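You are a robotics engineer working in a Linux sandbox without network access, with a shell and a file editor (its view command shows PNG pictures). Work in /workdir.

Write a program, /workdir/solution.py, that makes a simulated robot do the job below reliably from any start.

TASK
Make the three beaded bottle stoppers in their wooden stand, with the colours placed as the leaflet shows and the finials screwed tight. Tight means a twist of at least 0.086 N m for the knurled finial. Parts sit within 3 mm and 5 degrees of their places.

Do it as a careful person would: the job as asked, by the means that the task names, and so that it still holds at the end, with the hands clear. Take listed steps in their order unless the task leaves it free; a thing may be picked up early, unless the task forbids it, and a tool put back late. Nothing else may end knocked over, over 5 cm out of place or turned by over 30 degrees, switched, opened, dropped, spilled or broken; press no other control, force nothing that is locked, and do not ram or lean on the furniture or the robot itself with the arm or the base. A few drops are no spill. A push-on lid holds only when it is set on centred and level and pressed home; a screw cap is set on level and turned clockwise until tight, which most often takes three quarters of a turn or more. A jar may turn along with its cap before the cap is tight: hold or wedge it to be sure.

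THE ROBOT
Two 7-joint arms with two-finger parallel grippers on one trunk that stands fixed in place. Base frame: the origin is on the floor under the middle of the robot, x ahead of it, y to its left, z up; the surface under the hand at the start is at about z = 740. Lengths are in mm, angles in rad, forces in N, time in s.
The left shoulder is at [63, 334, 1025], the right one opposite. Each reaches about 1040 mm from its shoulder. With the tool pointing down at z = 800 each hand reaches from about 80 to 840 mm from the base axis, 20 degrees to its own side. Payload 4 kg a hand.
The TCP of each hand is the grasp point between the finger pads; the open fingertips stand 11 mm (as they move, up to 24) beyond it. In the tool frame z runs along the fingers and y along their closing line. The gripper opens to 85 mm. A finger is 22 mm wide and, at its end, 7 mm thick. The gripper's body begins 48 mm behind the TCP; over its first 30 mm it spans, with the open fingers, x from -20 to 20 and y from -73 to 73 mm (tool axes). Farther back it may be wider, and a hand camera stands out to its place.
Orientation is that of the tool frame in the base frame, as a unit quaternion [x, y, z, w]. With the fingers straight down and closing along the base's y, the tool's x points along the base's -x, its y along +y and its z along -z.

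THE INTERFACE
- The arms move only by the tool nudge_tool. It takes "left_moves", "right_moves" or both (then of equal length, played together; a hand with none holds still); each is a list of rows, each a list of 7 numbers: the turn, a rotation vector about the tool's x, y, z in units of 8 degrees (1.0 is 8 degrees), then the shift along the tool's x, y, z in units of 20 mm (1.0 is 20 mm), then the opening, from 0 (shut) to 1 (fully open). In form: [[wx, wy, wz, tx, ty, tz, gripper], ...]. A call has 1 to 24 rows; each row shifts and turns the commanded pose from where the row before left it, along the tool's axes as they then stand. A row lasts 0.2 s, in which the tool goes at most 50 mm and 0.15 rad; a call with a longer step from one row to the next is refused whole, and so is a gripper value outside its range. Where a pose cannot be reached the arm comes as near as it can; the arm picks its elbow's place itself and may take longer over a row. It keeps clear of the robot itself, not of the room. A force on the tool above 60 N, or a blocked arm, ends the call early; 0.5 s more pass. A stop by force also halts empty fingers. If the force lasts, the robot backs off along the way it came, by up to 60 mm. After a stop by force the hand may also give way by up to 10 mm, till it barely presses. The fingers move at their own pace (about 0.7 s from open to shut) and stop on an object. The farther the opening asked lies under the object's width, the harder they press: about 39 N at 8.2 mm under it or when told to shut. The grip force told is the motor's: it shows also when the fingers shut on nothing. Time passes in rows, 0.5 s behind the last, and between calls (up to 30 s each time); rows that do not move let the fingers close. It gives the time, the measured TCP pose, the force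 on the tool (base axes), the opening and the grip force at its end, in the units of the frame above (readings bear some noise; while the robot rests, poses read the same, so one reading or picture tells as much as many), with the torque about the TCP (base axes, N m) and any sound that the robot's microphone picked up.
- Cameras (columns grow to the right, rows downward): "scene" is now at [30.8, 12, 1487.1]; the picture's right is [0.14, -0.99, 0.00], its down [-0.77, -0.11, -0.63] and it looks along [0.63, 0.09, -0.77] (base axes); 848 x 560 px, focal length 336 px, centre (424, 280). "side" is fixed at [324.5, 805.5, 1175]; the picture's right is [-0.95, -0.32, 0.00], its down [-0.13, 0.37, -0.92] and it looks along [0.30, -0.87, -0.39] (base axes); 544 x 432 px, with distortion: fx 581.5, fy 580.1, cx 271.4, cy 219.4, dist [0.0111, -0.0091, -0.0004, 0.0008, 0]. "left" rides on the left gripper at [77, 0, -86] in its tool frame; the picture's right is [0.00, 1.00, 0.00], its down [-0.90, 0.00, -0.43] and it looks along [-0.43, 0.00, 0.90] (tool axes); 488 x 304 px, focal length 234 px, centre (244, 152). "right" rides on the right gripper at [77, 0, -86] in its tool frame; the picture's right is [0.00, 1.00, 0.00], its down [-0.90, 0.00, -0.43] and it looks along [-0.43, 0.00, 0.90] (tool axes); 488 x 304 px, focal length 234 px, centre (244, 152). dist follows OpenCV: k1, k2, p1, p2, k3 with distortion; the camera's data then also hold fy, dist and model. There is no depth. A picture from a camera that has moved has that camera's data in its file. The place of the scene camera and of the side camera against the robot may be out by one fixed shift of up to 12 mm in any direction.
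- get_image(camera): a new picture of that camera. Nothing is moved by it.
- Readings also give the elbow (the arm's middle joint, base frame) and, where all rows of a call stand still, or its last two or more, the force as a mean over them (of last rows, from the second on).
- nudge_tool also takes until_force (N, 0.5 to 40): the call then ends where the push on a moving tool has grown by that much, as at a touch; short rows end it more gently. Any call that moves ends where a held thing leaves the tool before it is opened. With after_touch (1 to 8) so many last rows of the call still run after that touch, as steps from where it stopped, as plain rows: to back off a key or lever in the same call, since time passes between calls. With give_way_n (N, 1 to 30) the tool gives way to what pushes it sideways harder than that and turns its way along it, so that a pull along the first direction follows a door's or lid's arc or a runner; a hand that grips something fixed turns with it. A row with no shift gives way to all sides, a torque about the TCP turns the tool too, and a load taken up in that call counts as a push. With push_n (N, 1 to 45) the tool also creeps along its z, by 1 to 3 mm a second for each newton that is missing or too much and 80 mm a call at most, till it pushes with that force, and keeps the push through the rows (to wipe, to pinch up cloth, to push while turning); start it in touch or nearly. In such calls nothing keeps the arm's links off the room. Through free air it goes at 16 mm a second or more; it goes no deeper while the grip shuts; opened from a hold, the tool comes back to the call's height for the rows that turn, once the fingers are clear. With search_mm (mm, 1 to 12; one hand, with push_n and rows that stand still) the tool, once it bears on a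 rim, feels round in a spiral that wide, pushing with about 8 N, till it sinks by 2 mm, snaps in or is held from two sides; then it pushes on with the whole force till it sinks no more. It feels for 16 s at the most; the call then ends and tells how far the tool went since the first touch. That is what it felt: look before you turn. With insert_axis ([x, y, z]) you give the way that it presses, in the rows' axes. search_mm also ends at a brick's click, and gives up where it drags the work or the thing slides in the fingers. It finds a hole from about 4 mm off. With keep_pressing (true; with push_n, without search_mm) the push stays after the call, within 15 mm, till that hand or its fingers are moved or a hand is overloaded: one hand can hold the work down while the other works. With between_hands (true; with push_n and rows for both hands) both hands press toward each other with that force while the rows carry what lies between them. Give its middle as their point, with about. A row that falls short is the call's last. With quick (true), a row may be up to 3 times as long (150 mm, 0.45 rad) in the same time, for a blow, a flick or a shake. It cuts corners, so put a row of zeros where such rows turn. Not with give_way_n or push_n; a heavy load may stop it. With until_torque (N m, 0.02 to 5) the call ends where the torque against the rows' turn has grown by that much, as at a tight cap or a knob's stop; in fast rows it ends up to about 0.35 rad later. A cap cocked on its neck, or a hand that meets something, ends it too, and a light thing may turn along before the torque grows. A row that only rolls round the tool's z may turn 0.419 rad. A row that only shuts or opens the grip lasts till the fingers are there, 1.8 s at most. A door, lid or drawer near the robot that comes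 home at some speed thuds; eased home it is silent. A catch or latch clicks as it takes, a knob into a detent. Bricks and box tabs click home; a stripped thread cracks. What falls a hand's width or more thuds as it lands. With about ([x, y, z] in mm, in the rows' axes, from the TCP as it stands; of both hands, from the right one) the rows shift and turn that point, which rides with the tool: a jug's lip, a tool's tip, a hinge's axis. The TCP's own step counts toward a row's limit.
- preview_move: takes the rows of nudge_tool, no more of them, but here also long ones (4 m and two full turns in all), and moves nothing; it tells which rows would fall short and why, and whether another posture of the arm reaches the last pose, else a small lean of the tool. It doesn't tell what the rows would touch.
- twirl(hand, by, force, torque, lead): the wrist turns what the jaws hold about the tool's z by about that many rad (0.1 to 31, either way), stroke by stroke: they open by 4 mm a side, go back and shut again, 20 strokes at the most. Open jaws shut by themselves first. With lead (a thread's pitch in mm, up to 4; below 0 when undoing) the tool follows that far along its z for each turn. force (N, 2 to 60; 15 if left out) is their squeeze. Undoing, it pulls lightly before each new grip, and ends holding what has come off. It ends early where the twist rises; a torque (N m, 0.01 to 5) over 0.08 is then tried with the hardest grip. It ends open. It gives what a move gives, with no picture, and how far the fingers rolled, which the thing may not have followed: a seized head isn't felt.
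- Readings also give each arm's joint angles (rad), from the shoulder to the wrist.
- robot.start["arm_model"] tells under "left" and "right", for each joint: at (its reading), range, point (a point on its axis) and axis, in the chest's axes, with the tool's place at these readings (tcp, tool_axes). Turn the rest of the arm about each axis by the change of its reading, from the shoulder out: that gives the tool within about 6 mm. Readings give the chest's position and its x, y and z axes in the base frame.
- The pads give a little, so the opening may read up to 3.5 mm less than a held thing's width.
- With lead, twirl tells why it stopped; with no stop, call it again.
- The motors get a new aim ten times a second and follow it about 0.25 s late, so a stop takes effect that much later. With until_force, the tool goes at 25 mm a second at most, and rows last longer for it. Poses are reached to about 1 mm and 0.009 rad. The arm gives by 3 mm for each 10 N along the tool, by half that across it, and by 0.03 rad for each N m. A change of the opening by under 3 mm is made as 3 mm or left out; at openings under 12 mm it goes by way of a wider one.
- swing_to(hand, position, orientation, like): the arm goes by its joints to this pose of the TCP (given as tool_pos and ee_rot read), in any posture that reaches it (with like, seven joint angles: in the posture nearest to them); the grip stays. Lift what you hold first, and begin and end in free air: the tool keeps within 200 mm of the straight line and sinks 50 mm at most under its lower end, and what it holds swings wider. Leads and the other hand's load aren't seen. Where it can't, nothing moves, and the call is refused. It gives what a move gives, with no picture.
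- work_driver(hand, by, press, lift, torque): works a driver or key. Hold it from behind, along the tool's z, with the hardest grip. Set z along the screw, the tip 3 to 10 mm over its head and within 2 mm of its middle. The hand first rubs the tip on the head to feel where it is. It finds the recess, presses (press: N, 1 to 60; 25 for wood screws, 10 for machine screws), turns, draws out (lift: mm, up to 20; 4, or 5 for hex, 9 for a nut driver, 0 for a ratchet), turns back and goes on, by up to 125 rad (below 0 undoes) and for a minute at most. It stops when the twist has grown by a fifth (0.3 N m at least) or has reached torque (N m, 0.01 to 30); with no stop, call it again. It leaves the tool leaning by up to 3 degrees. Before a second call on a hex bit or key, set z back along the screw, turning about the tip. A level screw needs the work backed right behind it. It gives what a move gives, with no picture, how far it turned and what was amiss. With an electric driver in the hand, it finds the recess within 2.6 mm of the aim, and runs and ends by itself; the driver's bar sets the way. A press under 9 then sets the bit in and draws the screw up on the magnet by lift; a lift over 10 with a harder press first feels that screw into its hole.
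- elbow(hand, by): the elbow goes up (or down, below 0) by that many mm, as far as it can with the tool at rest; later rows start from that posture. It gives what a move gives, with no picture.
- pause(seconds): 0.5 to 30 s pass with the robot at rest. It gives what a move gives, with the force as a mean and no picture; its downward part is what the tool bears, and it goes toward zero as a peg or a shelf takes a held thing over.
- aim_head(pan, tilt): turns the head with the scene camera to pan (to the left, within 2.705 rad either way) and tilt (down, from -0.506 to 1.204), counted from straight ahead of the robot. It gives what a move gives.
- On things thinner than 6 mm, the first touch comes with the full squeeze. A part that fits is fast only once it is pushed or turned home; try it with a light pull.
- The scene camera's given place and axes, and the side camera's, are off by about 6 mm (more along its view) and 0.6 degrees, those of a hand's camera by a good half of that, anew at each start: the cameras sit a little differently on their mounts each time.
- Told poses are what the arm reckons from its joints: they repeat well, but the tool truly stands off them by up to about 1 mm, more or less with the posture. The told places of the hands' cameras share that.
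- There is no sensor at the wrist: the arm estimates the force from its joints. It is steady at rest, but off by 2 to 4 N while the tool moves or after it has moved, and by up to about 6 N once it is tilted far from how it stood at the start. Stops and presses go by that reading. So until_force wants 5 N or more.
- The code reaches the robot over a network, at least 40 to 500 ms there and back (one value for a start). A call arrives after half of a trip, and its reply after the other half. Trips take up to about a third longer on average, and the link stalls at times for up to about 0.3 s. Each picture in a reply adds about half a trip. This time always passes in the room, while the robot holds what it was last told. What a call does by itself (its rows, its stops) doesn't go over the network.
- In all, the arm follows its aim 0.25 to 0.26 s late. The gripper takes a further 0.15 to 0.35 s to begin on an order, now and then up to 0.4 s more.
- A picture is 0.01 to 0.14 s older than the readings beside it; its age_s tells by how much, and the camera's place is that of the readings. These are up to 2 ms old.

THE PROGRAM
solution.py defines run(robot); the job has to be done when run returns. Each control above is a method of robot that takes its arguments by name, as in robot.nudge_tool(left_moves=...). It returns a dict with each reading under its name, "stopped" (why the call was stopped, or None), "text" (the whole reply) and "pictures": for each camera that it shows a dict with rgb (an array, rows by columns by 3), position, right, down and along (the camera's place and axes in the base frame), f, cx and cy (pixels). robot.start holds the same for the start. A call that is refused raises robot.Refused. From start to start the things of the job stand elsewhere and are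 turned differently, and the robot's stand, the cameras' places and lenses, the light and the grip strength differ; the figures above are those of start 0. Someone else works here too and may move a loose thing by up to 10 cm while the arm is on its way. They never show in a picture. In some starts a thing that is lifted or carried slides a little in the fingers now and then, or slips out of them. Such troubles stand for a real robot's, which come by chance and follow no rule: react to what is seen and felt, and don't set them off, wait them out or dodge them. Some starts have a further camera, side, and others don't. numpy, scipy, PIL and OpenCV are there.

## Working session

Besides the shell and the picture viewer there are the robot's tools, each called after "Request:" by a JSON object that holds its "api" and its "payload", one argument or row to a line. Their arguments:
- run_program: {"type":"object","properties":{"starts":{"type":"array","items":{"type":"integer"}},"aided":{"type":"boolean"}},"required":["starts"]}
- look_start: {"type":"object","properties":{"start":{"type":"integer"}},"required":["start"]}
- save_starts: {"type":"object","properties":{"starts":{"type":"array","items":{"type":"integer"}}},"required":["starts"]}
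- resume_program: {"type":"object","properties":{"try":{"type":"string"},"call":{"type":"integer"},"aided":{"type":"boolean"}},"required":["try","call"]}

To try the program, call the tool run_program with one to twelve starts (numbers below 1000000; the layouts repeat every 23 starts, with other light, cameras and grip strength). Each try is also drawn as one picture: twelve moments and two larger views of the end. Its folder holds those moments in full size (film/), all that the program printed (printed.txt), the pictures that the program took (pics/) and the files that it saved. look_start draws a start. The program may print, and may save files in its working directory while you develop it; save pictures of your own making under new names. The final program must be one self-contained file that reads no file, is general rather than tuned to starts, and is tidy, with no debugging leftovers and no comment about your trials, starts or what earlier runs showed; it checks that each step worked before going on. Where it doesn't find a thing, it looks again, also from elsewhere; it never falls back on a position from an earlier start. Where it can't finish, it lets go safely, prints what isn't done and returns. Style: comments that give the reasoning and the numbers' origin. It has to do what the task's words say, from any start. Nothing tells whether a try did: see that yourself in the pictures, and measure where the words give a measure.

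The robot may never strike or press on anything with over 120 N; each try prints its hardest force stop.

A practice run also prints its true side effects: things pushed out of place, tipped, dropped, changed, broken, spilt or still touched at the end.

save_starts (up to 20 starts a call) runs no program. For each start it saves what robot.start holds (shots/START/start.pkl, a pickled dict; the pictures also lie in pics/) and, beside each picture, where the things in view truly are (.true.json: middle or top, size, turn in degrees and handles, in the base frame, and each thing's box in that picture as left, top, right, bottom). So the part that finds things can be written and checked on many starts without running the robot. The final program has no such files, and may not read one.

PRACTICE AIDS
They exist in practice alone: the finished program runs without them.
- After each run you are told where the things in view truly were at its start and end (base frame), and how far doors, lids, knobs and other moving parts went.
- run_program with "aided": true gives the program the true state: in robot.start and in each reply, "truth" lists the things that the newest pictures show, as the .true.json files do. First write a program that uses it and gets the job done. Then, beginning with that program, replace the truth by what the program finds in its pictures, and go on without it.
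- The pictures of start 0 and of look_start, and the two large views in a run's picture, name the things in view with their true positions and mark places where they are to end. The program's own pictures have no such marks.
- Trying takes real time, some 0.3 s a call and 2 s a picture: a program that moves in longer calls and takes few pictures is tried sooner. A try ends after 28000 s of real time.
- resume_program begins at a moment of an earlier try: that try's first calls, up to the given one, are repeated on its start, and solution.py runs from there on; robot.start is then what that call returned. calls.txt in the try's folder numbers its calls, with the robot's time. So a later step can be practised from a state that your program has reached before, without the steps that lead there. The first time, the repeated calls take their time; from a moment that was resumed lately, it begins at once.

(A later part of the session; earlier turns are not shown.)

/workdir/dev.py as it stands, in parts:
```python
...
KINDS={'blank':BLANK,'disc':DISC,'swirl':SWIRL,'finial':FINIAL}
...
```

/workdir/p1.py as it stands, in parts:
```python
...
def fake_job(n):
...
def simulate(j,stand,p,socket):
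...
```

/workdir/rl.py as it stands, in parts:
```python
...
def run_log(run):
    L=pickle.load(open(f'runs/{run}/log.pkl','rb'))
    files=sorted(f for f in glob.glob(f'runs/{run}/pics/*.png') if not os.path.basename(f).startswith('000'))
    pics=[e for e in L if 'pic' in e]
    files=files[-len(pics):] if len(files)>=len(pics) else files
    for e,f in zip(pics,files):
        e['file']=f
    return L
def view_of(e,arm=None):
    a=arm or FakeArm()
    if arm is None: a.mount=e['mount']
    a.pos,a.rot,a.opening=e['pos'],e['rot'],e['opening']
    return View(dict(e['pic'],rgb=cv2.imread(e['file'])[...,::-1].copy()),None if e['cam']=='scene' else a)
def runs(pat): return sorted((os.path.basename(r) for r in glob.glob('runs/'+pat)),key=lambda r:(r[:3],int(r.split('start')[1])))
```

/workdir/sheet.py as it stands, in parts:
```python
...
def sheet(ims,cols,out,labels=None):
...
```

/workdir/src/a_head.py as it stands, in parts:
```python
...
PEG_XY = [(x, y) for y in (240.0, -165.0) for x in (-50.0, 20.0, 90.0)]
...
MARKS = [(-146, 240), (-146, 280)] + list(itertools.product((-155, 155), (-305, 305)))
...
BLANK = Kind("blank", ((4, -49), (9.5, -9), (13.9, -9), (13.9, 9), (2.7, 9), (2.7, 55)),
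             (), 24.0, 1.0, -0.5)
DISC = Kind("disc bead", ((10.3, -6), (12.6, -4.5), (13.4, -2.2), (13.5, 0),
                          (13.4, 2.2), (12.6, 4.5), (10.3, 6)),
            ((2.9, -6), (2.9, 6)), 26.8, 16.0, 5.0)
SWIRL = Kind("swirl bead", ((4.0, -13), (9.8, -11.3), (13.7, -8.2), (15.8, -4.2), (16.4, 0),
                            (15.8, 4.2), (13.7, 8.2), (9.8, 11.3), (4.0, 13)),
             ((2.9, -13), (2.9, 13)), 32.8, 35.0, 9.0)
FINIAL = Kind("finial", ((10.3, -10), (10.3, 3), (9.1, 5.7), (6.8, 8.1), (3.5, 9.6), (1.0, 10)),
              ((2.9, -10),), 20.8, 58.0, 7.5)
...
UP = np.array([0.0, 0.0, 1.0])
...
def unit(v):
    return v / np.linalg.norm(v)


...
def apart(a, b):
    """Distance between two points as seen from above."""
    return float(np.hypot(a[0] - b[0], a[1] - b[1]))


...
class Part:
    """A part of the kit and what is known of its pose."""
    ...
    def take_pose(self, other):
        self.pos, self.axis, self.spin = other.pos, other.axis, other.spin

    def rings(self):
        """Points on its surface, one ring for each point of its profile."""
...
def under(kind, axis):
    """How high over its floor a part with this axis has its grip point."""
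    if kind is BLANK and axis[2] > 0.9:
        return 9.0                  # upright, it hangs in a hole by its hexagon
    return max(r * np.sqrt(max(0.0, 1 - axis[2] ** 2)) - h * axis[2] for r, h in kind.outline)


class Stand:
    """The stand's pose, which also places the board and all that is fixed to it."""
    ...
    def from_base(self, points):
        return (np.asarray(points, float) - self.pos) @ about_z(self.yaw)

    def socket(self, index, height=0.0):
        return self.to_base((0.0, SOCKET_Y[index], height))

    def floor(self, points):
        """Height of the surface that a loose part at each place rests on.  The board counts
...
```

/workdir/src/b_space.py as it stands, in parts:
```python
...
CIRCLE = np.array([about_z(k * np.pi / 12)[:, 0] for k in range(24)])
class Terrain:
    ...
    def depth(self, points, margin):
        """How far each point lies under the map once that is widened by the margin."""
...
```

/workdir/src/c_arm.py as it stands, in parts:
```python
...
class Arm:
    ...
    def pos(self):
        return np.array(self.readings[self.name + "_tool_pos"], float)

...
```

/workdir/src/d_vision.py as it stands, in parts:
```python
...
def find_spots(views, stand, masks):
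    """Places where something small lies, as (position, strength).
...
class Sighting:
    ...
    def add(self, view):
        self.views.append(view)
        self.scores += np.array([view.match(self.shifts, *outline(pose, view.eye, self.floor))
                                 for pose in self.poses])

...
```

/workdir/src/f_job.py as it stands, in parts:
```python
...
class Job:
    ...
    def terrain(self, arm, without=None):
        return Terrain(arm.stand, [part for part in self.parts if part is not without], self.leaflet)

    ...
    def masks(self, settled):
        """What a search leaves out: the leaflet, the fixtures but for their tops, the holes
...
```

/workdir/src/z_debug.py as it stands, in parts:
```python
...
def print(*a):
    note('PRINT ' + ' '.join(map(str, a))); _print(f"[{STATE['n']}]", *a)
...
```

View /workdir/runs/018_start14/film.png

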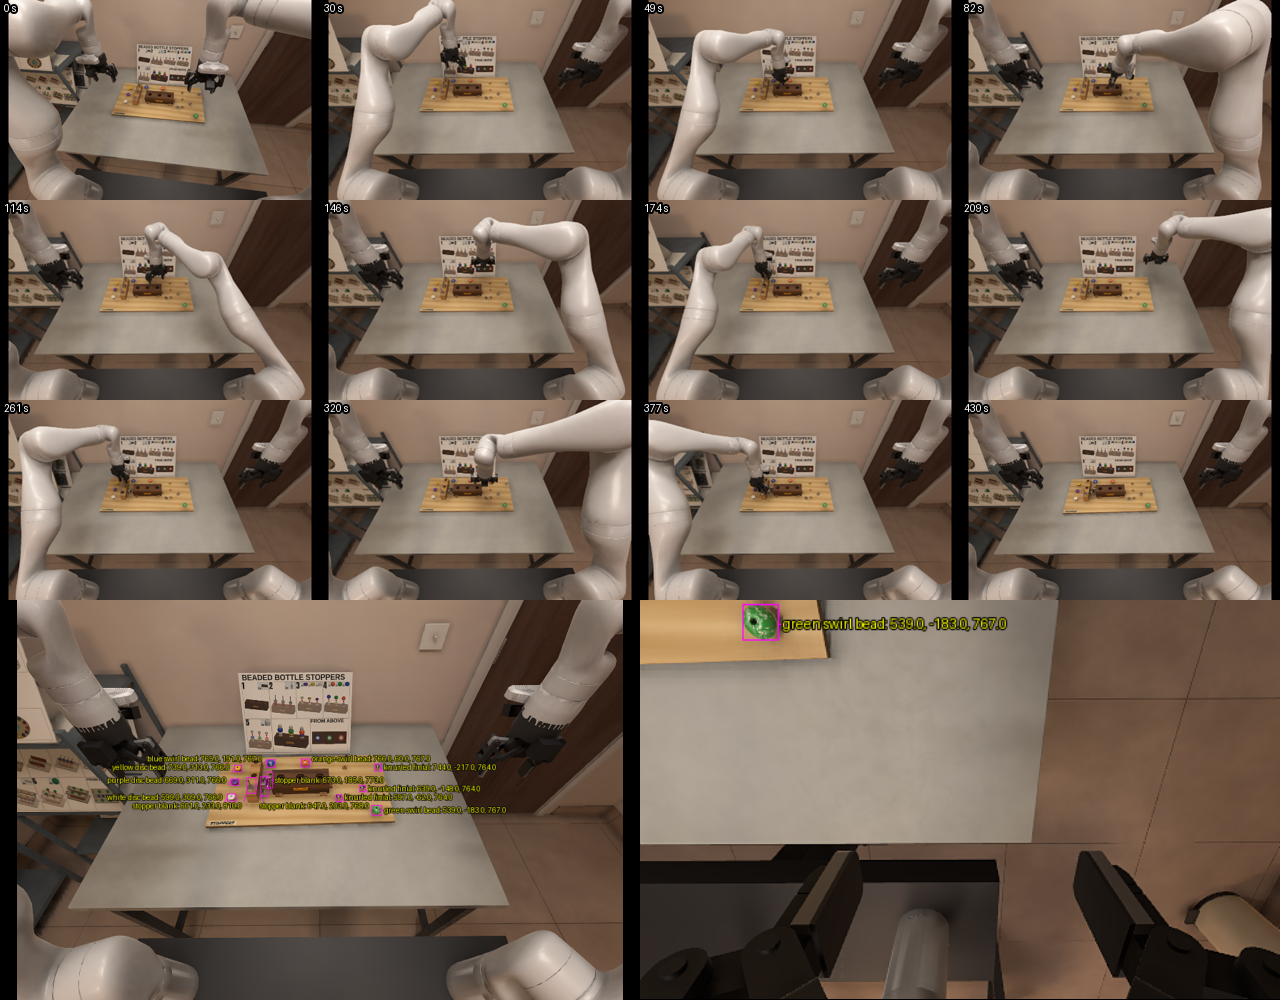

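```bash
cd /workdir && cat rl.py lg.py sheet.py dev.py | head -120; python3 lg.py runs/018_start14 200 212 blank t | cut -c1-260
```

```text
from dev import *
import glob,pickle,os
def run_log(run):
    L=pickle.load(open(f'runs/{run}/log.pkl','rb'))
    files=sorted(f for f in glob.glob(f'runs/{run}/pics/*.png') if not os.path.basename(f).startswith('000'))
    pics=[e for e in L if 'pic' in e]
    files=files[-len(pics):] if len(files)>=len(pics) else files
    for e,f in zip(pics,files):
        e['file']=f
    return L
def view_of(e,arm=None):
    a=arm or FakeArm()
    if arm is None: a.mount=e['mount']
    a.pos,a.rot,a.opening=e['pos'],e['rot'],e['opening']
    return View(dict(e['pic'],rgb=cv2.imread(e['file'])[...,::-1].copy()),None if e['cam']=='scene' else a)
def runs(pat): return sorted((os.path.basename(r) for r in glob.glob('runs/'+pat)),key=lambda r:(r[:3],int(r.split('start')[1])))
import pickle,sys,numpy as np
np.set_printoptions(precision=1,suppress=True,linewidth=200)
from scipy.spatial.transform import Rotation as R
def show(run,a,b,text=False,key=None):
    L=pickle.load(open(f'runs/{run}/log.pkl','rb'))
    for e in L:
        if a<=e['n']<=b:
            r=e['rot']; yaw=np.degrees(np.arctan2(r[1,0],r[0,0])); lean=np.degrees(np.arccos(-r[2,2]))
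            tr=''
            if key and e['truth']:
                ts=[t for t in e['truth'] if key in t['name']]
                if ts:
                    t=min(ts,key=lambda t:np.linalg.norm(t['centre']-e['pos'])); tr=f"| {t['centre']} tilt {t['tilt']} yaw {t['yaw']}"
            print(e['n'],e['t'],e['tag'].split('/')[-1],e['tool'][:5],e['arm'][0],list(e['args'])[:2] if e['tool']=='nudge_tool' else '',e['pos'],f"yaw {yaw:.1f} lean {lean:.1f}",e['opening'],e['force'],(e['stopped'] or '')[:150],tr)
            if text: print(e.get('text'))
if __name__=='__main__':
    show(sys.argv[1],int(sys.argv[2]),int(sys.argv[3]),key=sys.argv[4] if len(sys.argv)>4 else None,text=len(sys.argv)>5)
import pickle,sys,cv2,numpy as np
def sheet(ims,cols,out,labels=None):
    h=max(i.shape[0] for i in ims); w=max(i.shape[1] for i in ims)
    rows=(len(ims)+cols-1)//cols
    S=np.zeros((rows*h,cols*w,3),np.uint8)
    for k,i in enumerate(ims):
        if i.ndim==2: i=np.dstack([i]*3)
        y,x=k//cols*h,k%cols*w
        S[y:y+i.shape[0],x:x+i.shape[1]]=np.clip(i,0,255)
        if labels: cv2.putText(S,str(labels[k]),(x+3,y+12),0,0.4,(255,0,0),1)
    cv2.imwrite(out,S[...,::-1])
if __name__=='__main__':
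    L=pickle.load(open(sys.argv[1]+'/log.pkl','rb'))
    sel=[l for l in L if sys.argv[2] in l['tag']]
    sheet([l['pic']['rgb'] for l in sel],int(sys.argv[3]),sys.argv[4],[l['tag'] for l in sel])
import numpy as np,cv2,time,sys
np.set_printoptions(precision=2,suppress=True,linewidth=170)
exec(''.join(open('/workdir/src/'+f).read() for f in ('a_head.py','b_space.py','c_arm.py','d_vision.py','e_plan.py')))
from data import *
from sheet import sheet
class FakeArm:
    def __init__(s): s.mount=np.zeros(6)
def views_of(r,arms=None):
    L=load(r); arms=arms or {'left':FakeArm(),'right':FakeArm()}
    out=[]
    for l in L:
        a=None
        if not l['tag'].startswith('scene'):
            a=arms[l['arm']]; a.pos,a.rot,a.opening=l['pos'],l['rot'],l['opening']
        v=View(l['pic'],a); v.tag=l['tag']; v.name=l['arm']; v.truth=l['truth']; out.append(v)
    return out,arms
def true_stand(V):
    for v in V:
        for t in v.truth:
            if t['name']=='stopper stand': return Stand(np.add(t['centre'],(0,0,27)),0)
def draw(v,lines,sc=2,col=(255,0,255),im=None):
    if im is None: im=cv2.resize(v.rgb,None,fx=sc,fy=sc,interpolation=cv2.INTER_CUBIC)
    for p in ((v.project(lines.mean(1))+.5)*sc-.5): cv2.circle(im,(int(round(p[0])),int(round(p[1]))),0,col,-1)
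    return im
KINDS={'blank':BLANK,'disc':DISC,'swirl':SWIRL,'finial':FINIAL}
def calibrated(r):
    V,arms=views_of(r); ts=true_stand(V); st={}
    for n,a in arms.items():
        st[n],q=fit_stand([v for v in V if v.tag in('calib','survey') and v.name==n],ts,a)
    return V,arms,ts,st
def groups(V):
    G={}
    for v in V:
        if v.tag.startswith('look'): G.setdefault(v.tag,[]).append(v)
    for tag,vs in G.items():
        c=np.array(tag.split('[')[1][:-1].split(),float); k=[k for k in KINDS if k in tag][0]
        ts=[min([t for t in v.truth if k in t['name']] or [dict(centre=[0,0,0])],key=lambda t:np.linalg.norm(t['centre']-c)) for v in vs]
        if all(np.linalg.norm(t['centre']-c)<4 for t in ts): yield KINDS[k],ts[0],vs
def crop(v,part,size=60,sc=4,show=True,floor=0):
    u=v.project(part.pos); u0=np.round(u).astype(int)-size//2
    im=cv2.getRectSubPix(v.rgb,(size,size),tuple(map(float,u0+(size-1)/2)))
    im=cv2.resize(im,None,fx=sc,fy=sc,interpolation=cv2.INTER_CUBIC)
    if show:
        L,w,_=outline(part,v.eye,floor)
        for p,ww in zip((v.project(L.mean(1))-u0+.5)*sc-.5,w):
            if ww>.99: cv2.circle(im,(int(round(p[0])),int(round(p[1]))),1,(0,255,255),-1)
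    return imTraceback (most recent call last):
  File "/workdir/lg.py", line 17, in <module>
    show(sys.argv[1],int(sys.argv[2]),int(sys.argv[3]),key=sys.argv[4] if len(sys.argv)>4 else None,text=len(sys.argv)>5)
    ~~~~^^^^^^^^^^^^^^^^^^^^^^^^^^^^^^^^^^^^^^^^^^^^^^^^^^^^^^^^^^^^^^^^^^^^^^^^^^^^^^^^^^^^^^^^^^^^^^^^^^^^^^^^^^^^^^^^^
  File "/workdir/lg.py", line 5, in show
    L=pickle.load(open(f'runs/{run}/log.pkl','rb'))
                  ~~~~^^^^^^^^^^^^^^^^^^^^^^^^^^^^
FileNotFoundError: [Errno 2] No such file or directory: 'runs/runs/018_start14/log.pkl'
```

```bash
cd /workdir && python3 lg.py 018_start14 196 212 blank | cut -c1-260; cat > y6.py <<'E'
from rl import *
ims=[];lab=[]
for r in runs('018_*'):
    L=run_log(r); 
    looks=[e for e in L if e['tag'].startswith('data look') and 'pic' in e]
    for k in range(0,len(looks),5):
        for e in looks[k:k+2]:
            ims.append(cv2.imread(e['file'])[:220,94:394,::-1]); lab.append(f"{r[9:]} #{k//5} n{e['n']}")
sheet(ims,6,'v/y6.png',lab)
E
python3 y6.py
```

```text
196 None data survey get_i l  [568.1 310.3 946.8] yaw 0.1 lean 25.9 85.1 None  | [613.0, 255.0, 810.0] tilt 0 yaw -85.0
197 400.5 data survey nudge l [] [ 431.6  398.  1060.3] yaw -0.1 lean 0.3 85.1 [0.5, 1.9, 0.2]  | [613.0, 255.0, 810.0] tilt 0 yaw -85.0
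198 404.1 data survey nudge r [] [571.3 -20.9 947.3] yaw 0.1 lean 25.4 84.7 [0.9, 0.0, -0.8]  | [682.0, 204.0, 773.0] tilt 73 yaw -90.0
199 None data survey get_i r  [571.3 -20.9 947.3] yaw 0.1 lean 25.4 84.7 None  | [682.0, 204.0, 773.0] tilt 73 yaw -90.0
200 406.8 data survey nudge r [] [719.  -19.2 947.2] yaw -0.2 lean 25.5 84.7 [1.4, -0.8, -1.5]  | [682.0, 204.0, 773.0] tilt 73 yaw -90.0
201 None data survey get_i r  [719.  -19.2 947.2] yaw -0.2 lean 25.5 84.7 None  | [682.0, 204.0, 773.0] tilt 73 yaw -90.0
202 409.1 data survey nudge r [] [ 749.1 -219.6  946.3] yaw -0.2 lean 25.5 84.7 [0.0, -1.0, -0.4]  | [682.0, 204.0, 773.0] tilt 73 yaw -90.0
203 None data survey get_i r  [ 749.1 -219.6  946.3] yaw -0.2 lean 25.5 84.7 None  | [682.0, 204.0, 773.0] tilt 73 yaw -90.0
204 411.8 data survey nudge r [] [ 570.  -218.6  946.1] yaw 0.2 lean 25.4 84.7 [0.1, 0.2, 0.0]  | [682.0, 204.0, 773.0] tilt 73 yaw -90.0
205 None data survey get_i r  [ 570.  -218.6  946.1] yaw 0.2 lean 25.4 84.7 None  | [682.0, 204.0, 773.0] tilt 73 yaw -90.0
206 414.4 data look nudge r [] [ 429.7 -400.  1060.5] yaw -0.2 lean 0.2 84.7 [1.1, -0.2, -1.0]  | [682.0, 204.0, 773.0] tilt 73 yaw -90.0
207 417.0 data look nudge l [] [657.3 224.2 866.2] yaw -10.7 lean 0.3 85.1 [-0.5, 1.8, 1.1]  | [613.0, 255.0, 810.0] tilt 0 yaw -85.0
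208 None data look get_i l  [657.3 224.2 866.2] yaw -10.7 lean 0.3 85.1 None  | [613.0, 255.0, 810.0] tilt 0 yaw -85.0
209 421.6 data look nudge l [] [630.7 247.2 864.2] yaw 108.4 lean 13.6 85.1 [-5.1, 23.4, 1.5]  | [601.0, 230.0, 812.0] tilt 12 yaw -88.0
210 426.4 data look nudge l [] [ 430.2  383.5 1056.4] yaw 0.3 lean 1.1 85.1 [0.3, 1.3, -0.2]  | [601.0, 233.0, 810.0] tilt 0 yaw -89.0
211 427.3 data look nudge l [] [ 430.2  383.4 1061.3] yaw 0.3 lean 1.0 85.1 [0.8, 1.9, 0.2]  | [601.0, 233.0, 810.0] tilt 0 yaw -89.0
212 430.1 data look swing l  [ 430.3  399.6 1060.3] yaw -0.2 lean 0.1 85.1 [0.2, 0.1, 0.2]  | [601.0, 233.0, 810.0] tilt 0 yaw -89.0
```

View /workdir/v/y6.png

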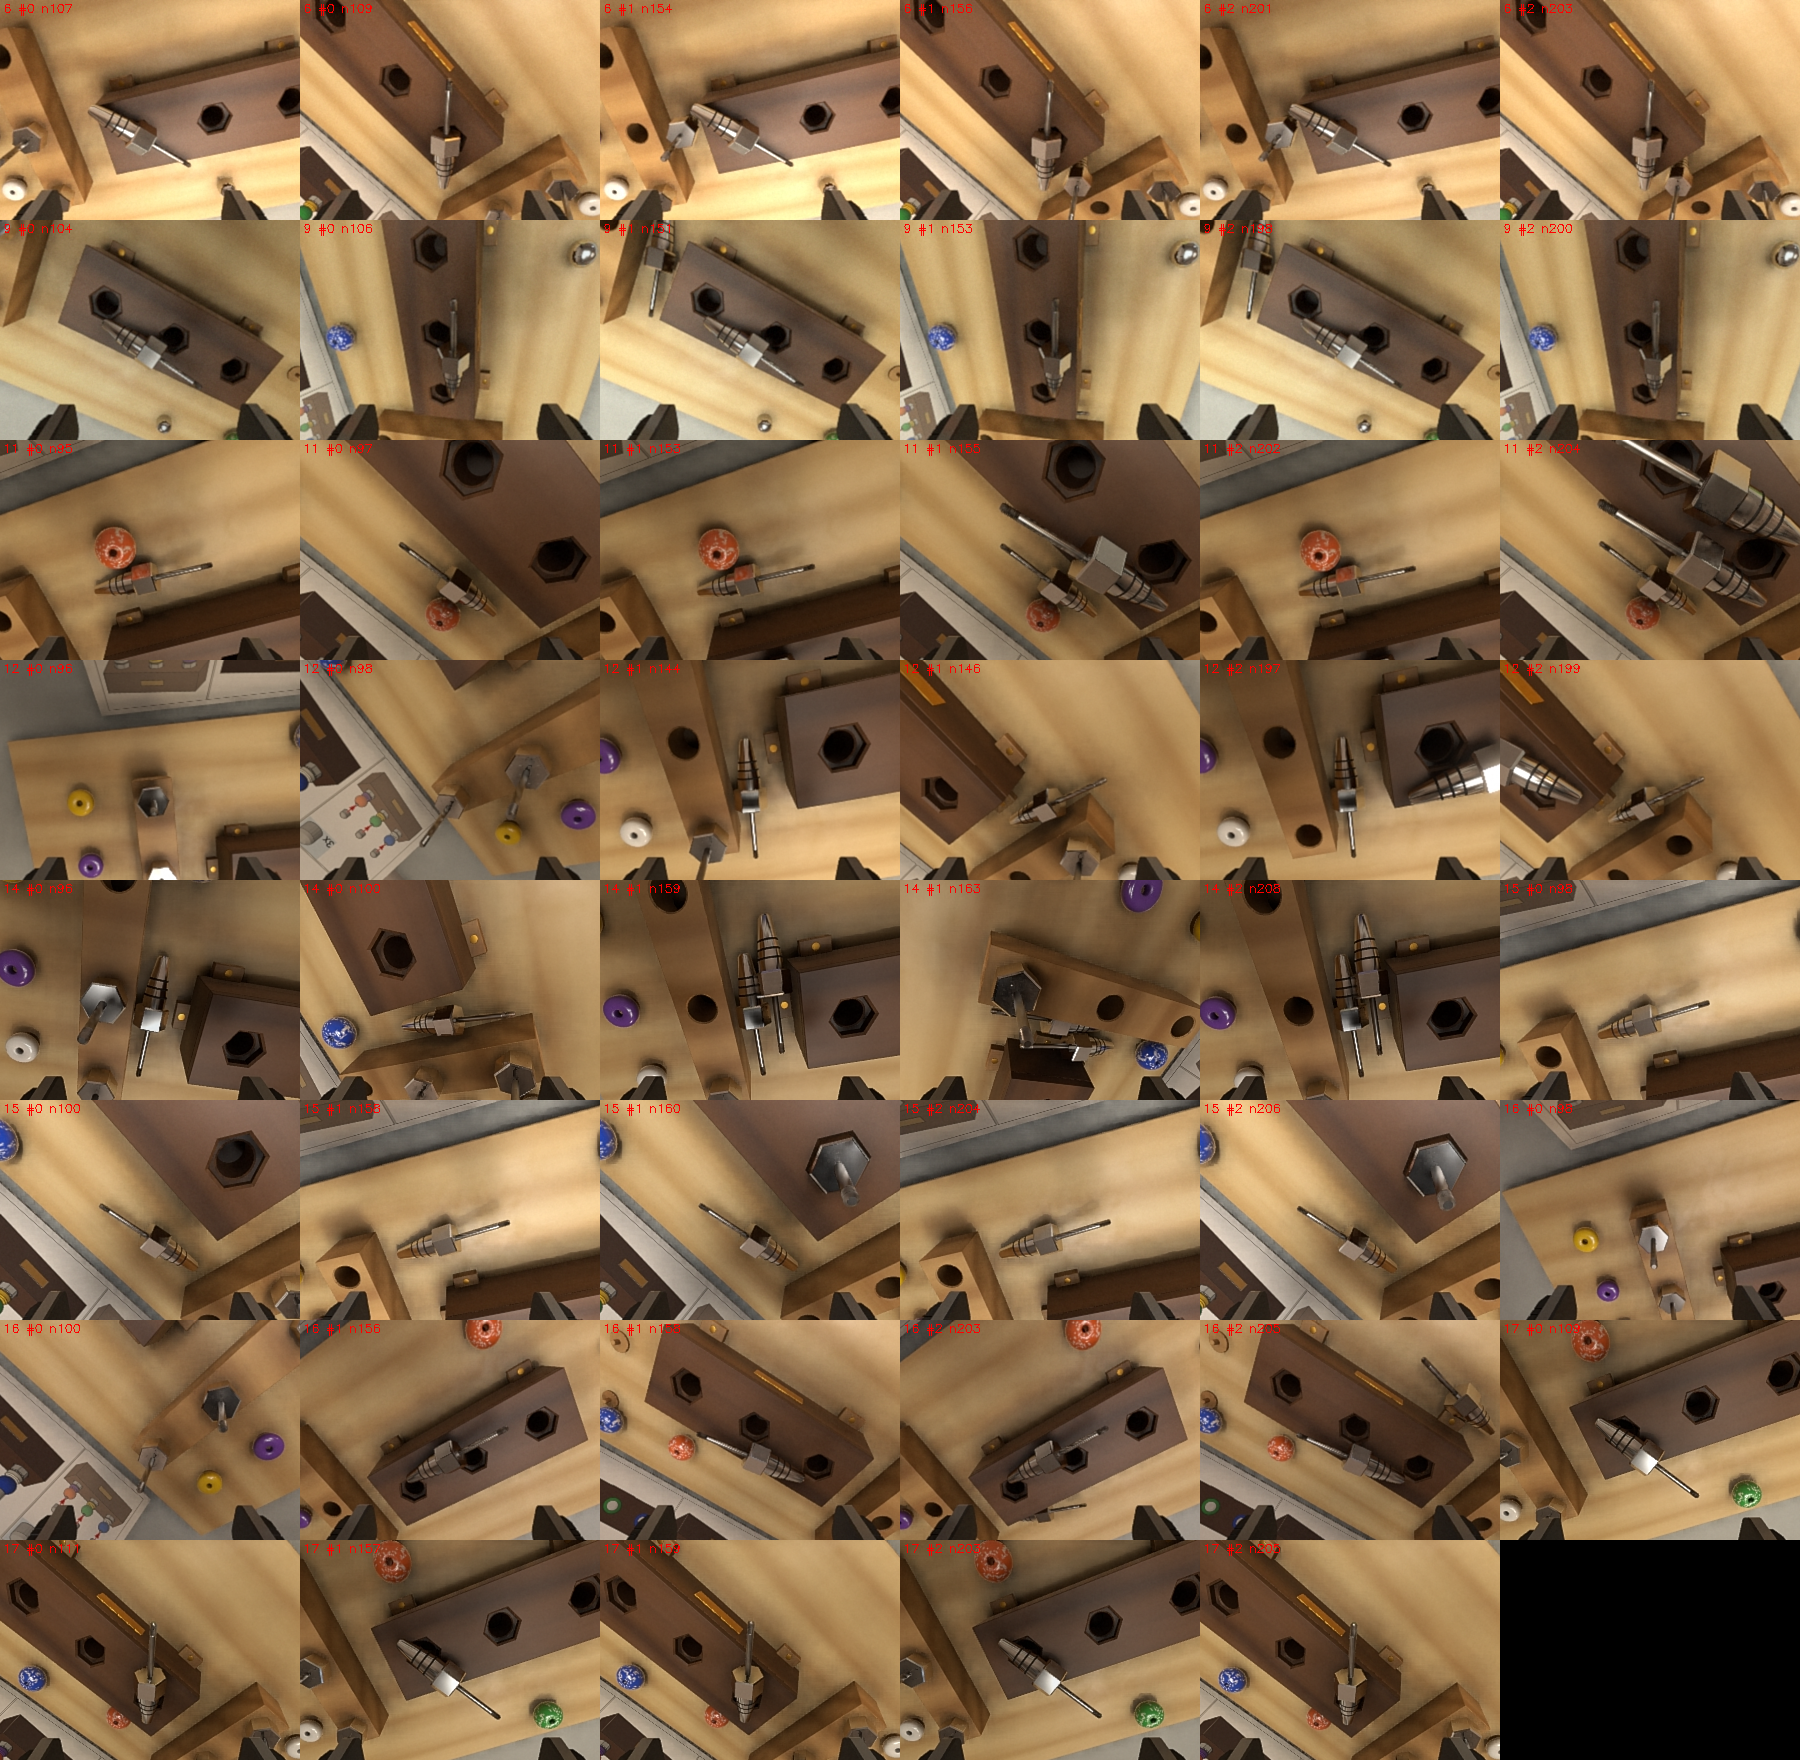

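```bash
cd /workdir && cat p1.py; cat data.py | head -30; nproc
```

```text
from dev import *
import json,glob,types
exec(open('src/f_job.py').read())
def layout(n):
    T={}
    for f in glob.glob(f'shots/{n}/pics/*.true.json'):
        for t in json.load(open(f))['things']: T[(t['name'],tuple(t['centre']))]=t
    return list(T.values())
def fake_job(n):
    st=pickle.load(open(f'shots/{n}/start.pkl','rb'))
    j=Job(types.SimpleNamespace(start=st)); T=layout(n)
    s=[t for t in T if t['name']=='stopper stand'][0]; stand=Stand(np.add(s['centre'],(0,0,27)),0)
    for a in j.arms: a.stand=stand
    for t in T:
        for k in KINDS:
            if k in t['name']:
                ax=UP if t['tilt']==0 else -UP if t['tilt']==180 else about_z(np.radians(t['yaw']+90))[:,0]
                j.parts.append(Part(KINDS[k],np.add(t['centre'],(0,0,-3*(k=='blank'))),ax,colour=t['name'].split()[0] if 'bead' in t['name'] else 'steel'))
    m={1:-55,7:25}.get(n,0); j.leaflet=(m-225,m+225)
    return j,stand
def simulate(j,stand,p,socket):
    out=''
    for k in range(5):
        m=j.plan(p,socket,j.arms)
        if not m: out+=' NONE'; break
        out+=f" {m.arm.name[0]}{np.degrees(np.arcsin(m.grasp_rot[2,0])):.0f}"+(f"/{m.spread}" if m.spread<18 else '')+(f"x{m.hold[0]:.0f}" if abs(m.hold[0])>.5 else '')
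        ch=m.place_rot@m.grasp_rot.T
        p.seen_by=m.arm
        if m.fits:
            out+=f"^{(m.place_pos+m.place_rot@m.hold)[2]-stand.socket(socket,p.kind.seat)[2]:.0f}"
            break
        p.axis=ch@p.axis; p.pos=m.place_pos+m.place_rot@m.hold; z=stand.floor(p.pos)+under(p.kind,p.axis)
        out+=f">{np.degrees(np.arcsin(m.place_rot[2,0])):.0f}^{p.pos[2]-z:.0f}"; p.pos[2]=z
    p.take_pose(Part(p.kind,stand.socket(socket,p.kind.seat))); p.home=True
    return out
if __name__=='__main__':
  for n in map(int,sys.argv[1:]):
    j,stand=fake_job(n); t0=time.time(); line=f'{n} ({len(j.parts)}) {stand.pos[:2]}'
    for kind in (BLANK,DISC,SWIRL,FINIAL):
        line+=' ||'
        for s,p in enumerate(sorted([p for p in j.parts if p.kind is kind],key=lambda p:{'white':0,'yellow':1,'purple':2,'blue':0,'green':1,'orange':2}.get(p.colour,-p.pos[1]-.01*p.pos[0]))):
            line+=simulate(j,stand,p,s)+','
    print(line,f'{time.time()-t0:.0f}s',flush=True)
import pickle,glob,numpy as np
RUNS=['014_start4','014_start10']+['015_start%d'%s for s in (1,2,3,7,8,18,20)]
_c={}
def load(r):
    if r not in _c: _c[r]=pickle.load(open(f'runs/{r}/log.pkl','rb'))
    return _c[r]
def proj(p,X):
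    d=np.asarray(X,float)-p['position']; z=d@np.array(p['along'])
    return np.stack([p['cx']+p['f']*(d@np.array(p['right']))/z,p['cy']+p['f']*(d@np.array(p['down']))/z],-1)
2
```

```bash
cd /workdir && cat > p2.py <<'E'
from p1 import *
kn=sys.argv[1]; kind=KINDS[kn]; rng=np.random.default_rng(int(sys.argv[2])); N=int(sys.argv[3])
order=[BLANK,DISC,SWIRL,FINIAL]; res=[]
for it in range(N):
    n=int(rng.integers(23)); j,stand=fake_job(n); sock=int(rng.integers(3))
    for k in order:
        ps=sorted([p for p in j.parts if p.kind is k],key=lambda p:{'white':0,'yellow':1,'purple':2,'blue':0,'green':1,'orange':2}.get(p.colour,-p.pos[1]-.01*p.pos[0]))
        for s,p in enumerate(ps):
            if order.index(k)<order.index(kind) or (k is kind and s<sock): p.take_pose(Part(k,stand.socket(s,k.seat))); p.home=True
            elif k is kind and s==sock: part=p
    T=j.terrain(j.arms[0],part); p0=part.pos.copy()
    while True:
        f=rng.random(); pos=p0+(stand.socket(sock)-p0)*f+rng.normal(0,35,3)
        a=CIRCLE[rng.integers(24)]
        ax=unit(a+.18*UP) if kind is BLANK else [UP,a][rng.random()<(.1 if kind is DISC else .6)]
        pos[2]=stand.floor(pos)+under(kind,ax); part.pos,part.axis=pos,ax
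        if T.depth(part.rings(),0).max()<.5: break
    loc=stand.from_base(pos); out=simulate(j,stand,part,sock)
    res.append('NONE' in out)
    print(n,sock,loc.round(),ax.round(1),out,flush=True)
print(kn,np.mean(res))
E
(timeout 560 python3 p2.py blank 1 60 > v/p2_blank.txt &  timeout 560 python3 p2.py finial 1 60 > v/p2_finial.txt; wait); cat v/p2_blank.txt; grep -E "NONE|finial" v/p2_finial.txt
```

```text
10 1 [ 13. -37.  15.] [ 0.5 -0.9  0.2]  r0>0^0 r-35^13
9 0 [19. 80. 15.] [ 1.  -0.3  0.2]  l0>0^0 r35^13
7 2 [ 19. -67.  15.] [-0.9 -0.5  0.2]  l35^13
8 0 [-11.  79.  15.] [-0.5  0.9  0.2]  l-35/9x6^17
19 1 [18. 24. 15.] [-0.5  0.9  0.2]  l0>0^0 r-35^13
4 1 [35. 23. 15.] [1.  0.3 0.2]  l0/9>0^0 l-35^13
14 0 [ 79. 171.   5.] [0.  1.  0.2]  l35^13
20 0 [17. 48. 15.] [1.  0.  0.2]  r0>0^0 r-35^13
1 1 [-19.  29.  15.] [1.  0.3 0.2]  r18>18^0 l45^13
0 2 [-32. 120. -39.] [-1.  -0.3  0.2]  NONE
9 1 [ 8. 11. 15.] [0.9 0.5 0.2]  r0/14>0^0 r-35^13
3 1 [ 62.  15. -39.] [0.  1.  0.2]  NONE
10 1 [-25.  29.  15.] [-0.  -1.   0.2]  r35^13
8 1 [-10.  27.  15.] [-1.   0.   0.2]  r35/9^13
20 0 [32. 51. 15.] [ 0.3 -1.   0.2]  r35^13
2 2 [-54. 178.   5.] [-0.3 -1.   0.2]  r35^13
13 1 [ 0. 36. 15.] [-1.   0.   0.2]  NONE
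7 0 [21. 32. 15.] [-0.7  0.7  0.2]  l0>0^0 r-35^13
0 0 [ 23. 206. -39.] [-1.   0.   0.2]  NONE
17 0 [27. 86. 15.] [-1.   0.   0.2]  r35^13
10 1 [-28. 154.   5.] [ 1.  -0.3  0.2]  l0/9x-5>0^0 l-35^13
22 0 [ 4. 17. 15.] [ 0.9 -0.5  0.2]  l0>0^0 l-35^13
20 0 [106. 129. -39.] [1.  0.  0.2]  NONE
5 1 [30. 53. 15.] [0.5 0.9 0.2]  NONE
3 0 [25. 44. 15.] [-0.  -1.   0.2]  r35^13
0 1 [ -7. -25.  15.] [1.  0.3 0.2]  r0>0^0 r-35/14^13
22 2 [-42. 159.   5.] [-1.   0.3  0.2]  r35^13
12 2 [-108.  213.  -39.] [ 1.  -0.3  0.2]  l0>0^0 l-35^13
2 0 [ 70. 151.   5.] [-0.3  1.   0.2]  NONE
18 0 [ 97. 177.   5.] [0.  1.  0.2]  l35^13
16 2 [ 14. -30.  15.] [ 1.  -0.3  0.2]  r10/9x5>10^0 r-35^13
5 0 [105. 148.   5.] [-0.3  1.   0.2]  l0>0^0 r-35^13
17 1 [ 50. 147.   5.] [-0.3  1.   0.2]  l35^13
18 0 [-22.  89.  15.] [ 0.3 -1.   0.2]  r35^13
6 1 [ 21. -24.  15.] [-0.7  0.7  0.2]  l0>0^0 r-35^13
9 1 [ 27. -40.  15.] [-0.7  0.7  0.2]  r35^13
15 1 [ -6. 163.   5.] [-0.7  0.7  0.2]  l0/14>0^0 r-35^13
8 2 [-69. 121. -39.] [1.  0.  0.2]  NONE
2 2 [ 11. 165.   5.] [-0.9 -0.5  0.2]  l0>0^0 r-35^13
16 1 [13. 33. 15.] [-0.3 -1.   0.2]  r35^13
16 2 [ 10. -77.  15.] [-0.3 -1.   0.2]  r35^13
10 1 [-24.  -5.  15.] [1.  0.3 0.2]  r0>0^0 r-35^13
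18 2 [-20.  92.  15.] [-0.7 -0.7  0.2]  NONE
11 0 [ 82. 179.   5.] [-0.7  0.7  0.2]  l0>0^0 r-35^13
1 0 [ 9. 64. 15.] [-0.  -1.   0.2]  r35^13
0 1 [ 11. -33.  15.] [ 0.3 -1.   0.2]  r35^13
18 2 [13. 32. 15.] [-0.5 -0.9  0.2]  r10/9>10^0 l-35^13
2 2 [ 24. -23.  15.] [0.  1.  0.2]  r18/9>18^0 r-35^13
1 0 [ 87. 127. -39.] [0.9 0.5 0.2]  NONE
4 0 [18. 83. 15.] [-0.9  0.5  0.2]  r35/9^13
14 0 [ 87. 101. -39.] [-0.9 -0.5  0.2]  l10/9>10^0 r-35^13
12 1 [33. 23. 15.] [-0.5  0.9  0.2]  l-35/9x7^16
14 2 [-111.  -33.  -39.] [-0.7  0.7  0.2]  r-35^13
5 2 [11. 97. 15.] [0.  1.  0.2]  l35^13
12 1 [16. 34. 15.] [ 0.7 -0.7  0.2]  l0/14>0^0 l-35^13
12 1 [ 42. 157.   5.] [1.  0.  0.2]  l0>0^0 l-35^13
5 2 [ 56. 179.   5.] [1.  0.3 0.2]  l0>0^0 l-35^13
18 1 [-14.  23.  15.] [0.5 0.9 0.2]  l0>0^0 l-35^13
13 2 [-110.  104.  -39.] [-0.5  0.9  0.2]  r35^13
18 1 [ 73.  79. -39.] [-0.5  0.9  0.2]  NONE
blank 0.18333333333333332
14 1 [ -15. -129.  -44.] [-0.9 -0.5  0. ]  NONE
5 2 [ -25. -116.  -44.] [0.9 0.5 0. ]  NONE
9 0 [-64. -36. -44.] [0.7 0.7 0. ]  NONE
1 1 [ 24. -41.  10.] [-0. -1.  0.]  NONE
9 0 [-58.  55. -44.] [-0.7 -0.7  0. ]  NONE
7 2 [ 60. -52. -44.] [0. 0. 1.]  NONE
finial 0.1
```

```bash
cd /workdir && cat > y7.py <<'E'
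from rl import *
import types
exec(open('src/f_job.py').read())
def parts_of(truth,stand):
    out=[]
    for t in truth:
        for k in KINDS:
            if k in t['name']:
                out.append((t,Part(KINDS[k],np.add(t['centre'],(0,0,-3*(k=='blank' and t['tilt']<5))),UP if t['tilt']<5 or k!='blank' else CIRCLE[0],colour=t['name'].split()[0] if 'bead' in t['name'] else 'steel')))
    return out
for r in runs('018_*'):
    L=run_log(r); S=[e for e in L if e['tag'].startswith('data survey') and 'pic' in e]
    for k in range(0,len(S),8):
        es=S[k:k+8]; views=[view_of(e) for e in es]; stand=Stand(*es[0]['stand'])
        T={}
        for e in es:
            for t in e['truth']: T[(t['name'],tuple(t['centre']))]=t
        P=parts_of(T.values(),stand)
        j=Job.__new__(Job); j.arms=[types.SimpleNamespace(stand=stand)]; j.leaflet=(-300,300); j.misses=[]; j.parts=[p for _,p in P]
        blanks=[(t,p) for t,p in P if p.kind is BLANK]
        for t,p in blanks:
            if t['tilt']<5 and k>0: continue
            settled=[q for u,q in blanks if q is not p and u['tilt']<5]
            spots=find_spots(views,stand,j.masks(settled))
            near=[(round(apart(s,p.pos)),round(float(w),2)) for s,w in spots if apart(s,p.pos)<65 and min(apart(s,q.pos) for _,q in P if q.kind is not BLANK)>12]
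            other=sorted([round(float(w),2) for s,w in spots if min(apart(s,q.pos)-(50 if q.kind is BLANK else 0) for _,q in P)>15 and min(apart(stand.from_base(s),m) for m in MARKS+PEG_XY)>16],reverse=True)[:3]
            print(r,k//8,stand.from_base(p.pos).round(),t['tilt'],'near',near,'other',other,flush=True)
E
python3 y7.py
```

```text
018_start6 0 [-3. 64.  8.] 94 near [(36, 0.13), (47, 0.22), (41, 0.16), (10, 0.27), (37, 0.34), (53, 0.3), (31, 0.62), (49, 0.42), (42, 0.22)] other [0.23, 0.19, 0.18]
018_start6 0 [ 19. 164.  -1.] 0 near [(53, 0.12), (38, 0.11), (39, 0.18), (24, 0.13), (51, 0.3), (17, 0.28), (16, 0.32), (44, 0.18), (15, 0.22), (47, 0.18), (44, 0.18), (44, 0.13)] other [0.23, 0.19, 0.18]
018_start6 0 [-51. 165.  -1.] 0 near [(16, 0.19), (28, 0.11), (15, 0.3), (31, 0.11), (56, 0.1), (54, 0.11)] other [0.23, 0.19, 0.18]
018_start6 1 [-2. 64.  8.] 94 near [(64, 0.1), (46, 0.23), (42, 0.15), (10, 0.27), (37, 0.34), (29, 0.61), (50, 0.41), (43, 0.21)] other [0.22, 0.19, 0.18]
018_start6 2 [-2. 64.  8.] 94 near [(64, 0.11), (37, 0.1), (46, 0.24), (42, 0.16), (10, 0.26), (37, 0.36), (29, 0.62), (51, 0.41), (41, 0.21)] other [0.24, 0.2, 0.18]
018_start9 0 [-17.  11.  14.] 80 near [(34, 0.53), (45, 0.17), (4, 0.39), (29, 0.59)] other [0.22, 0.21, 0.21]
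018_start9 0 [ 22. 164.  -1.] 0 near [(39, 0.12), (39, 0.19), (28, 0.13), (17, 0.31), (16, 0.37), (14, 0.26), (46, 0.2), (37, 0.17), (43, 0.15), (64, 0.15)] other [0.22, 0.21, 0.21]
018_start9 0 [-48. 164.  -1.] 0 near [(17, 0.15), (16, 0.26), (60, 0.11), (14, 0.17), (30, 0.14), (38, 0.18), (38, 0.12), (52, 0.13)] other [0.22, 0.21, 0.21]
018_start9 1 [-16.  11.  14.] 80 near [(35, 0.53), (45, 0.19), (6, 0.39), (29, 0.58)] other [0.22, 0.21, 0.21]
018_start9 1 [  3. 126. -40.] 80 near [(46, 0.33), (42, 0.21), (31, 0.16), (7, 0.3), (27, 0.28), (35, 0.22), (29, 0.43), (58, 0.13)] other [0.22, 0.21, 0.21]
018_start9 2 [-16.  11.  14.] 80 near [(33, 0.56), (45, 0.17), (29, 0.59)] other [0.23, 0.22, 0.2]
018_start9 2 [  3. 126. -40.] 80 near [(46, 0.35), (40, 0.23), (56, 0.1), (4, 0.29), (13, 0.34), (28, 0.28), (37, 0.22), (29, 0.42), (56, 0.15), (64, 0.11)] other [0.23, 0.22, 0.2]
018_start11 0 [ 76.  47. -39.] 80 near [(42, 0.11), (48, 0.2), (29, 0.57)] other [0.18, 0.17, 0.17]
018_start11 0 [ 19. 165.  -0.] 0 near [(51, 0.12), (36, 0.11), (39, 0.21), (25, 0.11), (17, 0.34), (15, 0.33), (17, 0.26), (46, 0.17), (43, 0.19), (44, 0.14)] other [0.18, 0.17, 0.17]
018_start11 0 [-51. 166.  -0.] 0 near [(16, 0.2), (17, 0.28), (32, 0.12), (30, 0.11), (40, 0.11), (48, 0.12), (53, 0.1), (64, 0.1)] other [0.18, 0.17, 0.17]
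018_start11 1 [ 76.  47. -39.] 80 near [(63, 0.51), (45, 0.34), (45, 0.42), (50, 0.43), (56, 0.24), (48, 0.2), (29, 0.56)] other [0.28, 0.2, 0.18]
018_start11 1 [19. 38. 15.] 80 near [(53, 0.13), (57, 0.12), (28, 0.51), (51, 0.18), (20, 0.34), (34, 0.42), (43, 0.43), (38, 0.24)] other [0.28, 0.2, 0.18]
018_start11 2 [ 76.  47. -39.] 80 near [(61, 0.28), (44, 0.35), (50, 0.46), (10, 0.42), (48, 0.22), (29, 0.58)] other [0.28, 0.21, 0.2]
018_start11 2 [19. 38. 15.] 80 near [(56, 0.51), (49, 0.27), (34, 0.58), (29, 0.5), (10, 0.57), (52, 0.31), (34, 0.55), (40, 0.28), (19, 0.35), (43, 0.46), (51, 0.42)] other [0.28, 0.21, 0.2]
018_start11 2 [-9. 21. 15.] 80 near [(37, 0.51), (49, 0.27), (26, 0.58), (7, 0.5), (51, 0.2), (23, 0.57), (56, 0.55), (49, 0.28), (46, 0.35)] other [0.28, 0.21, 0.2]
018_start12 0 [ 91. 166.  -1.] 0 near [(56, 0.13), (47, 0.12), (33, 0.11), (35, 0.15), (20, 0.11), (26, 0.2), (15, 0.26), (28, 0.23), (29, 0.15)] other [0.17, 0.17, 0.13]
018_start12 0 [ 21. 165.  -1.] 0 near [(42, 0.24), (38, 0.11), (29, 0.11), (18, 0.4), (15, 0.4), (15, 0.23), (47, 0.19), (45, 0.17), (43, 0.15), (63, 0.2)] other [0.17, 0.17, 0.13]
018_start12 0 [-49. 164.  -1.] 0 near [(17, 0.21), (59, 0.11), (16, 0.27), (30, 0.12), (14, 0.18), (40, 0.17), (37, 0.1), (38, 0.12), (50, 0.11)] other [0.17, 0.17, 0.13]
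018_start12 1 [-39. 131. -40.] 80 near [(44, 0.3), (55, 0.13), (8, 0.41), (49, 0.11), (18, 0.18), (35, 0.18), (53, 0.1), (32, 0.19), (47, 0.22)] other [0.16, 0.14, 0.13]
018_start12 2 [-39. 131. -40.] 80 near [(48, 0.28), (53, 0.11), (56, 0.51), (8, 0.42), (18, 0.18), (40, 0.35), (34, 0.35), (32, 0.19), (49, 0.2)] other [0.18, 0.15, 0.13]
018_start12 2 [-13.  39.  14.] 80 near [(51, 0.51), (26, 0.49), (56, 0.35), (29, 0.56), (8, 0.44), (55, 0.14)] other [0.18, 0.15, 0.13]
018_start14 0 [ -5. 132. -40.] 80 near [(59, 0.12), (49, 0.2), (53, 0.11), (38, 0.15), (62, 0.15), (41, 0.17), (57, 0.12), (50, 0.1), (16, 0.34), (34, 0.16), (22, 0.28), (30, 0.44), (48, 0.18), (51, 0.31)] other [0.17, 0.15, 0.14]
018_start14 0 [ 21. 165.  -1.] 0 near [(63, 0.15), (61, 0.15), (43, 0.12), (27, 0.11), (50, 0.34), (18, 0.34), (35, 0.45), (14, 0.36), (16, 0.32), (46, 0.18), (40, 0.34), (42, 0.11), (64, 0.2)] other [0.17, 0.15, 0.14]
018_start14 0 [-49. 165.  -1.] 0 near [(17, 0.23), (16, 0.3), (31, 0.23), (17, 0.21), (35, 0.13), (52, 0.1), (62, 0.28)] other [0.17, 0.15, 0.14]
018_start14 1 [ -5. 133. -40.] 80 near [(51, 0.24), (38, 0.15), (61, 0.17), (29, 0.25), (40, 0.2), (20, 0.13), (7, 0.33), (33, 0.12), (34, 0.27), (19, 0.37), (36, 0.38), (30, 0.35), (35, 0.25), (56, 0.11), (60, 0.56)] other [0.2, 0.17, 0.15]
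018_start14 1 [ 19. 114. -35.] 73 near [(50, 0.25), (49, 0.2), (51, 0.13), (33, 0.33), (31, 0.12), (21, 0.27), (14, 0.37), (5, 0.38), (17, 0.35), (35, 0.25), (61, 0.11), (44, 0.14), (31, 0.56)] other [0.2, 0.17, 0.15]
018_start14 2 [ -5. 133. -40.] 80 near [(49, 0.25), (38, 0.15), (61, 0.17), (40, 0.19), (8, 0.32), (35, 0.27), (19, 0.41), (20, 0.22), (36, 0.38), (37, 0.27), (63, 0.13), (59, 0.56)] other [0.18, 0.14, 0.14]
018_start14 2 [ 19. 114. -35.] 73 near [(49, 0.19), (32, 0.32), (19, 0.27), (14, 0.41), (36, 0.22), (5, 0.38), (35, 0.27), (31, 0.56)] other [0.18, 0.14, 0.14]
018_start15 0 [ 91.  81. -40.] 80 near [(57, 0.15), (60, 0.37), (7, 0.4), (29, 0.52), (46, 0.2)] other [0.19, 0.18, 0.18]
018_start15 0 [ 22. 164.  -1.] 0 near [(54, 0.1), (42, 0.22), (39, 0.11), (28, 0.1), (19, 0.32), (16, 0.37), (15, 0.29), (64, 0.15), (45, 0.21), (38, 0.25), (42, 0.15), (63, 0.37)] other [0.19, 0.18, 0.18]
018_start15 0 [-48. 164.  -1.] 0 near [(30, 0.12), (19, 0.17), (17, 0.28), (58, 0.1), (53, 0.13)] other [0.19, 0.18, 0.18]
018_start15 1 [ 91.  81. -40.] 80 near [(51, 0.14), (56, 0.38), (6, 0.4), (29, 0.51), (46, 0.2)] other [0.26, 0.2, 0.18]
018_start15 2 [ 91.  81. -40.] 80 near [(53, 0.13), (54, 0.14), (58, 0.37), (7, 0.4), (29, 0.52), (46, 0.2)] other [0.25, 0.21, 0.19]
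018_start16 0 [ 92. 164.  -1.] 0 near [(56, 0.12), (53, 0.13), (59, 0.13), (38, 0.12), (32, 0.14), (33, 0.14), (23, 0.18), (16, 0.24), (19, 0.17)] other [0.25, 0.25, 0.24]
018_start16 0 [ 21. 164.  -1.] 0 near [(41, 0.11), (40, 0.22), (18, 0.35), (15, 0.34), (15, 0.26), (46, 0.2), (43, 0.21), (42, 0.13), (65, 0.18)] other [0.25, 0.25, 0.24]
018_start16 0 [-49. 164.  -1.] 0 near [(47, 0.16), (17, 0.42), (28, 0.16), (16, 0.29), (60, 0.11), (15, 0.18), (40, 0.17), (29, 0.14)] other [0.25, 0.25, 0.24]
018_start16 1 [18. 11. 14.] 80 near [(18, 0.25), (29, 0.64), (3, 0.38), (48, 0.23), (32, 0.49), (25, 0.31)] other [0.31, 0.26, 0.25]
018_start16 2 [18. 11. 14.] 80 near [(51, 0.28), (29, 0.62), (1, 0.4), (48, 0.24), (32, 0.52), (26, 0.34)] other [0.28, 0.25, 0.24]
018_start16 2 [-62.  67. -40.] 80 near [(46, 0.21), (6, 0.42), (25, 0.4), (29, 0.23), (30, 0.24), (47, 0.23)] other [0.28, 0.25, 0.24]
018_start17 0 [-26.  55.  13.] 80 near [(40, 0.15), (33, 0.15), (57, 0.1), (24, 0.42), (9, 0.47), (45, 0.17), (12, 0.43), (56, 0.2), (49, 0.26), (61, 0.14)] other [0.21, 0.2, 0.2]
018_start17 0 [ 19. 167.  -2.] 0 near [(43, 0.14), (41, 0.23), (26, 0.11), (18, 0.33), (14, 0.38), (18, 0.27), (49, 0.13), (46, 0.19), (42, 0.19), (44, 0.12)] other [0.21, 0.2, 0.2]
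018_start17 0 [-51. 167.  -2.] 0 near [(13, 0.29), (61, 0.1), (17, 0.15), (30, 0.11), (39, 0.13), (49, 0.13), (59, 0.11), (65, 0.11)] other [0.21, 0.2, 0.2]
018_start17 1 [-26.  55.  13.] 80 near [(40, 0.14), (32, 0.16), (55, 0.1), (24, 0.42), (11, 0.46), (45, 0.16), (12, 0.42), (56, 0.22), (50, 0.27), (60, 0.14)] other [0.21, 0.21, 0.21]
018_start17 2 [-26.  55.  13.] 80 near [(40, 0.15), (32, 0.15), (57, 0.1), (25, 0.41), (11, 0.44), (46, 0.17), (14, 0.43), (56, 0.22), (50, 0.27), (60, 0.14)] other [0.23, 0.21, 0.21]
```

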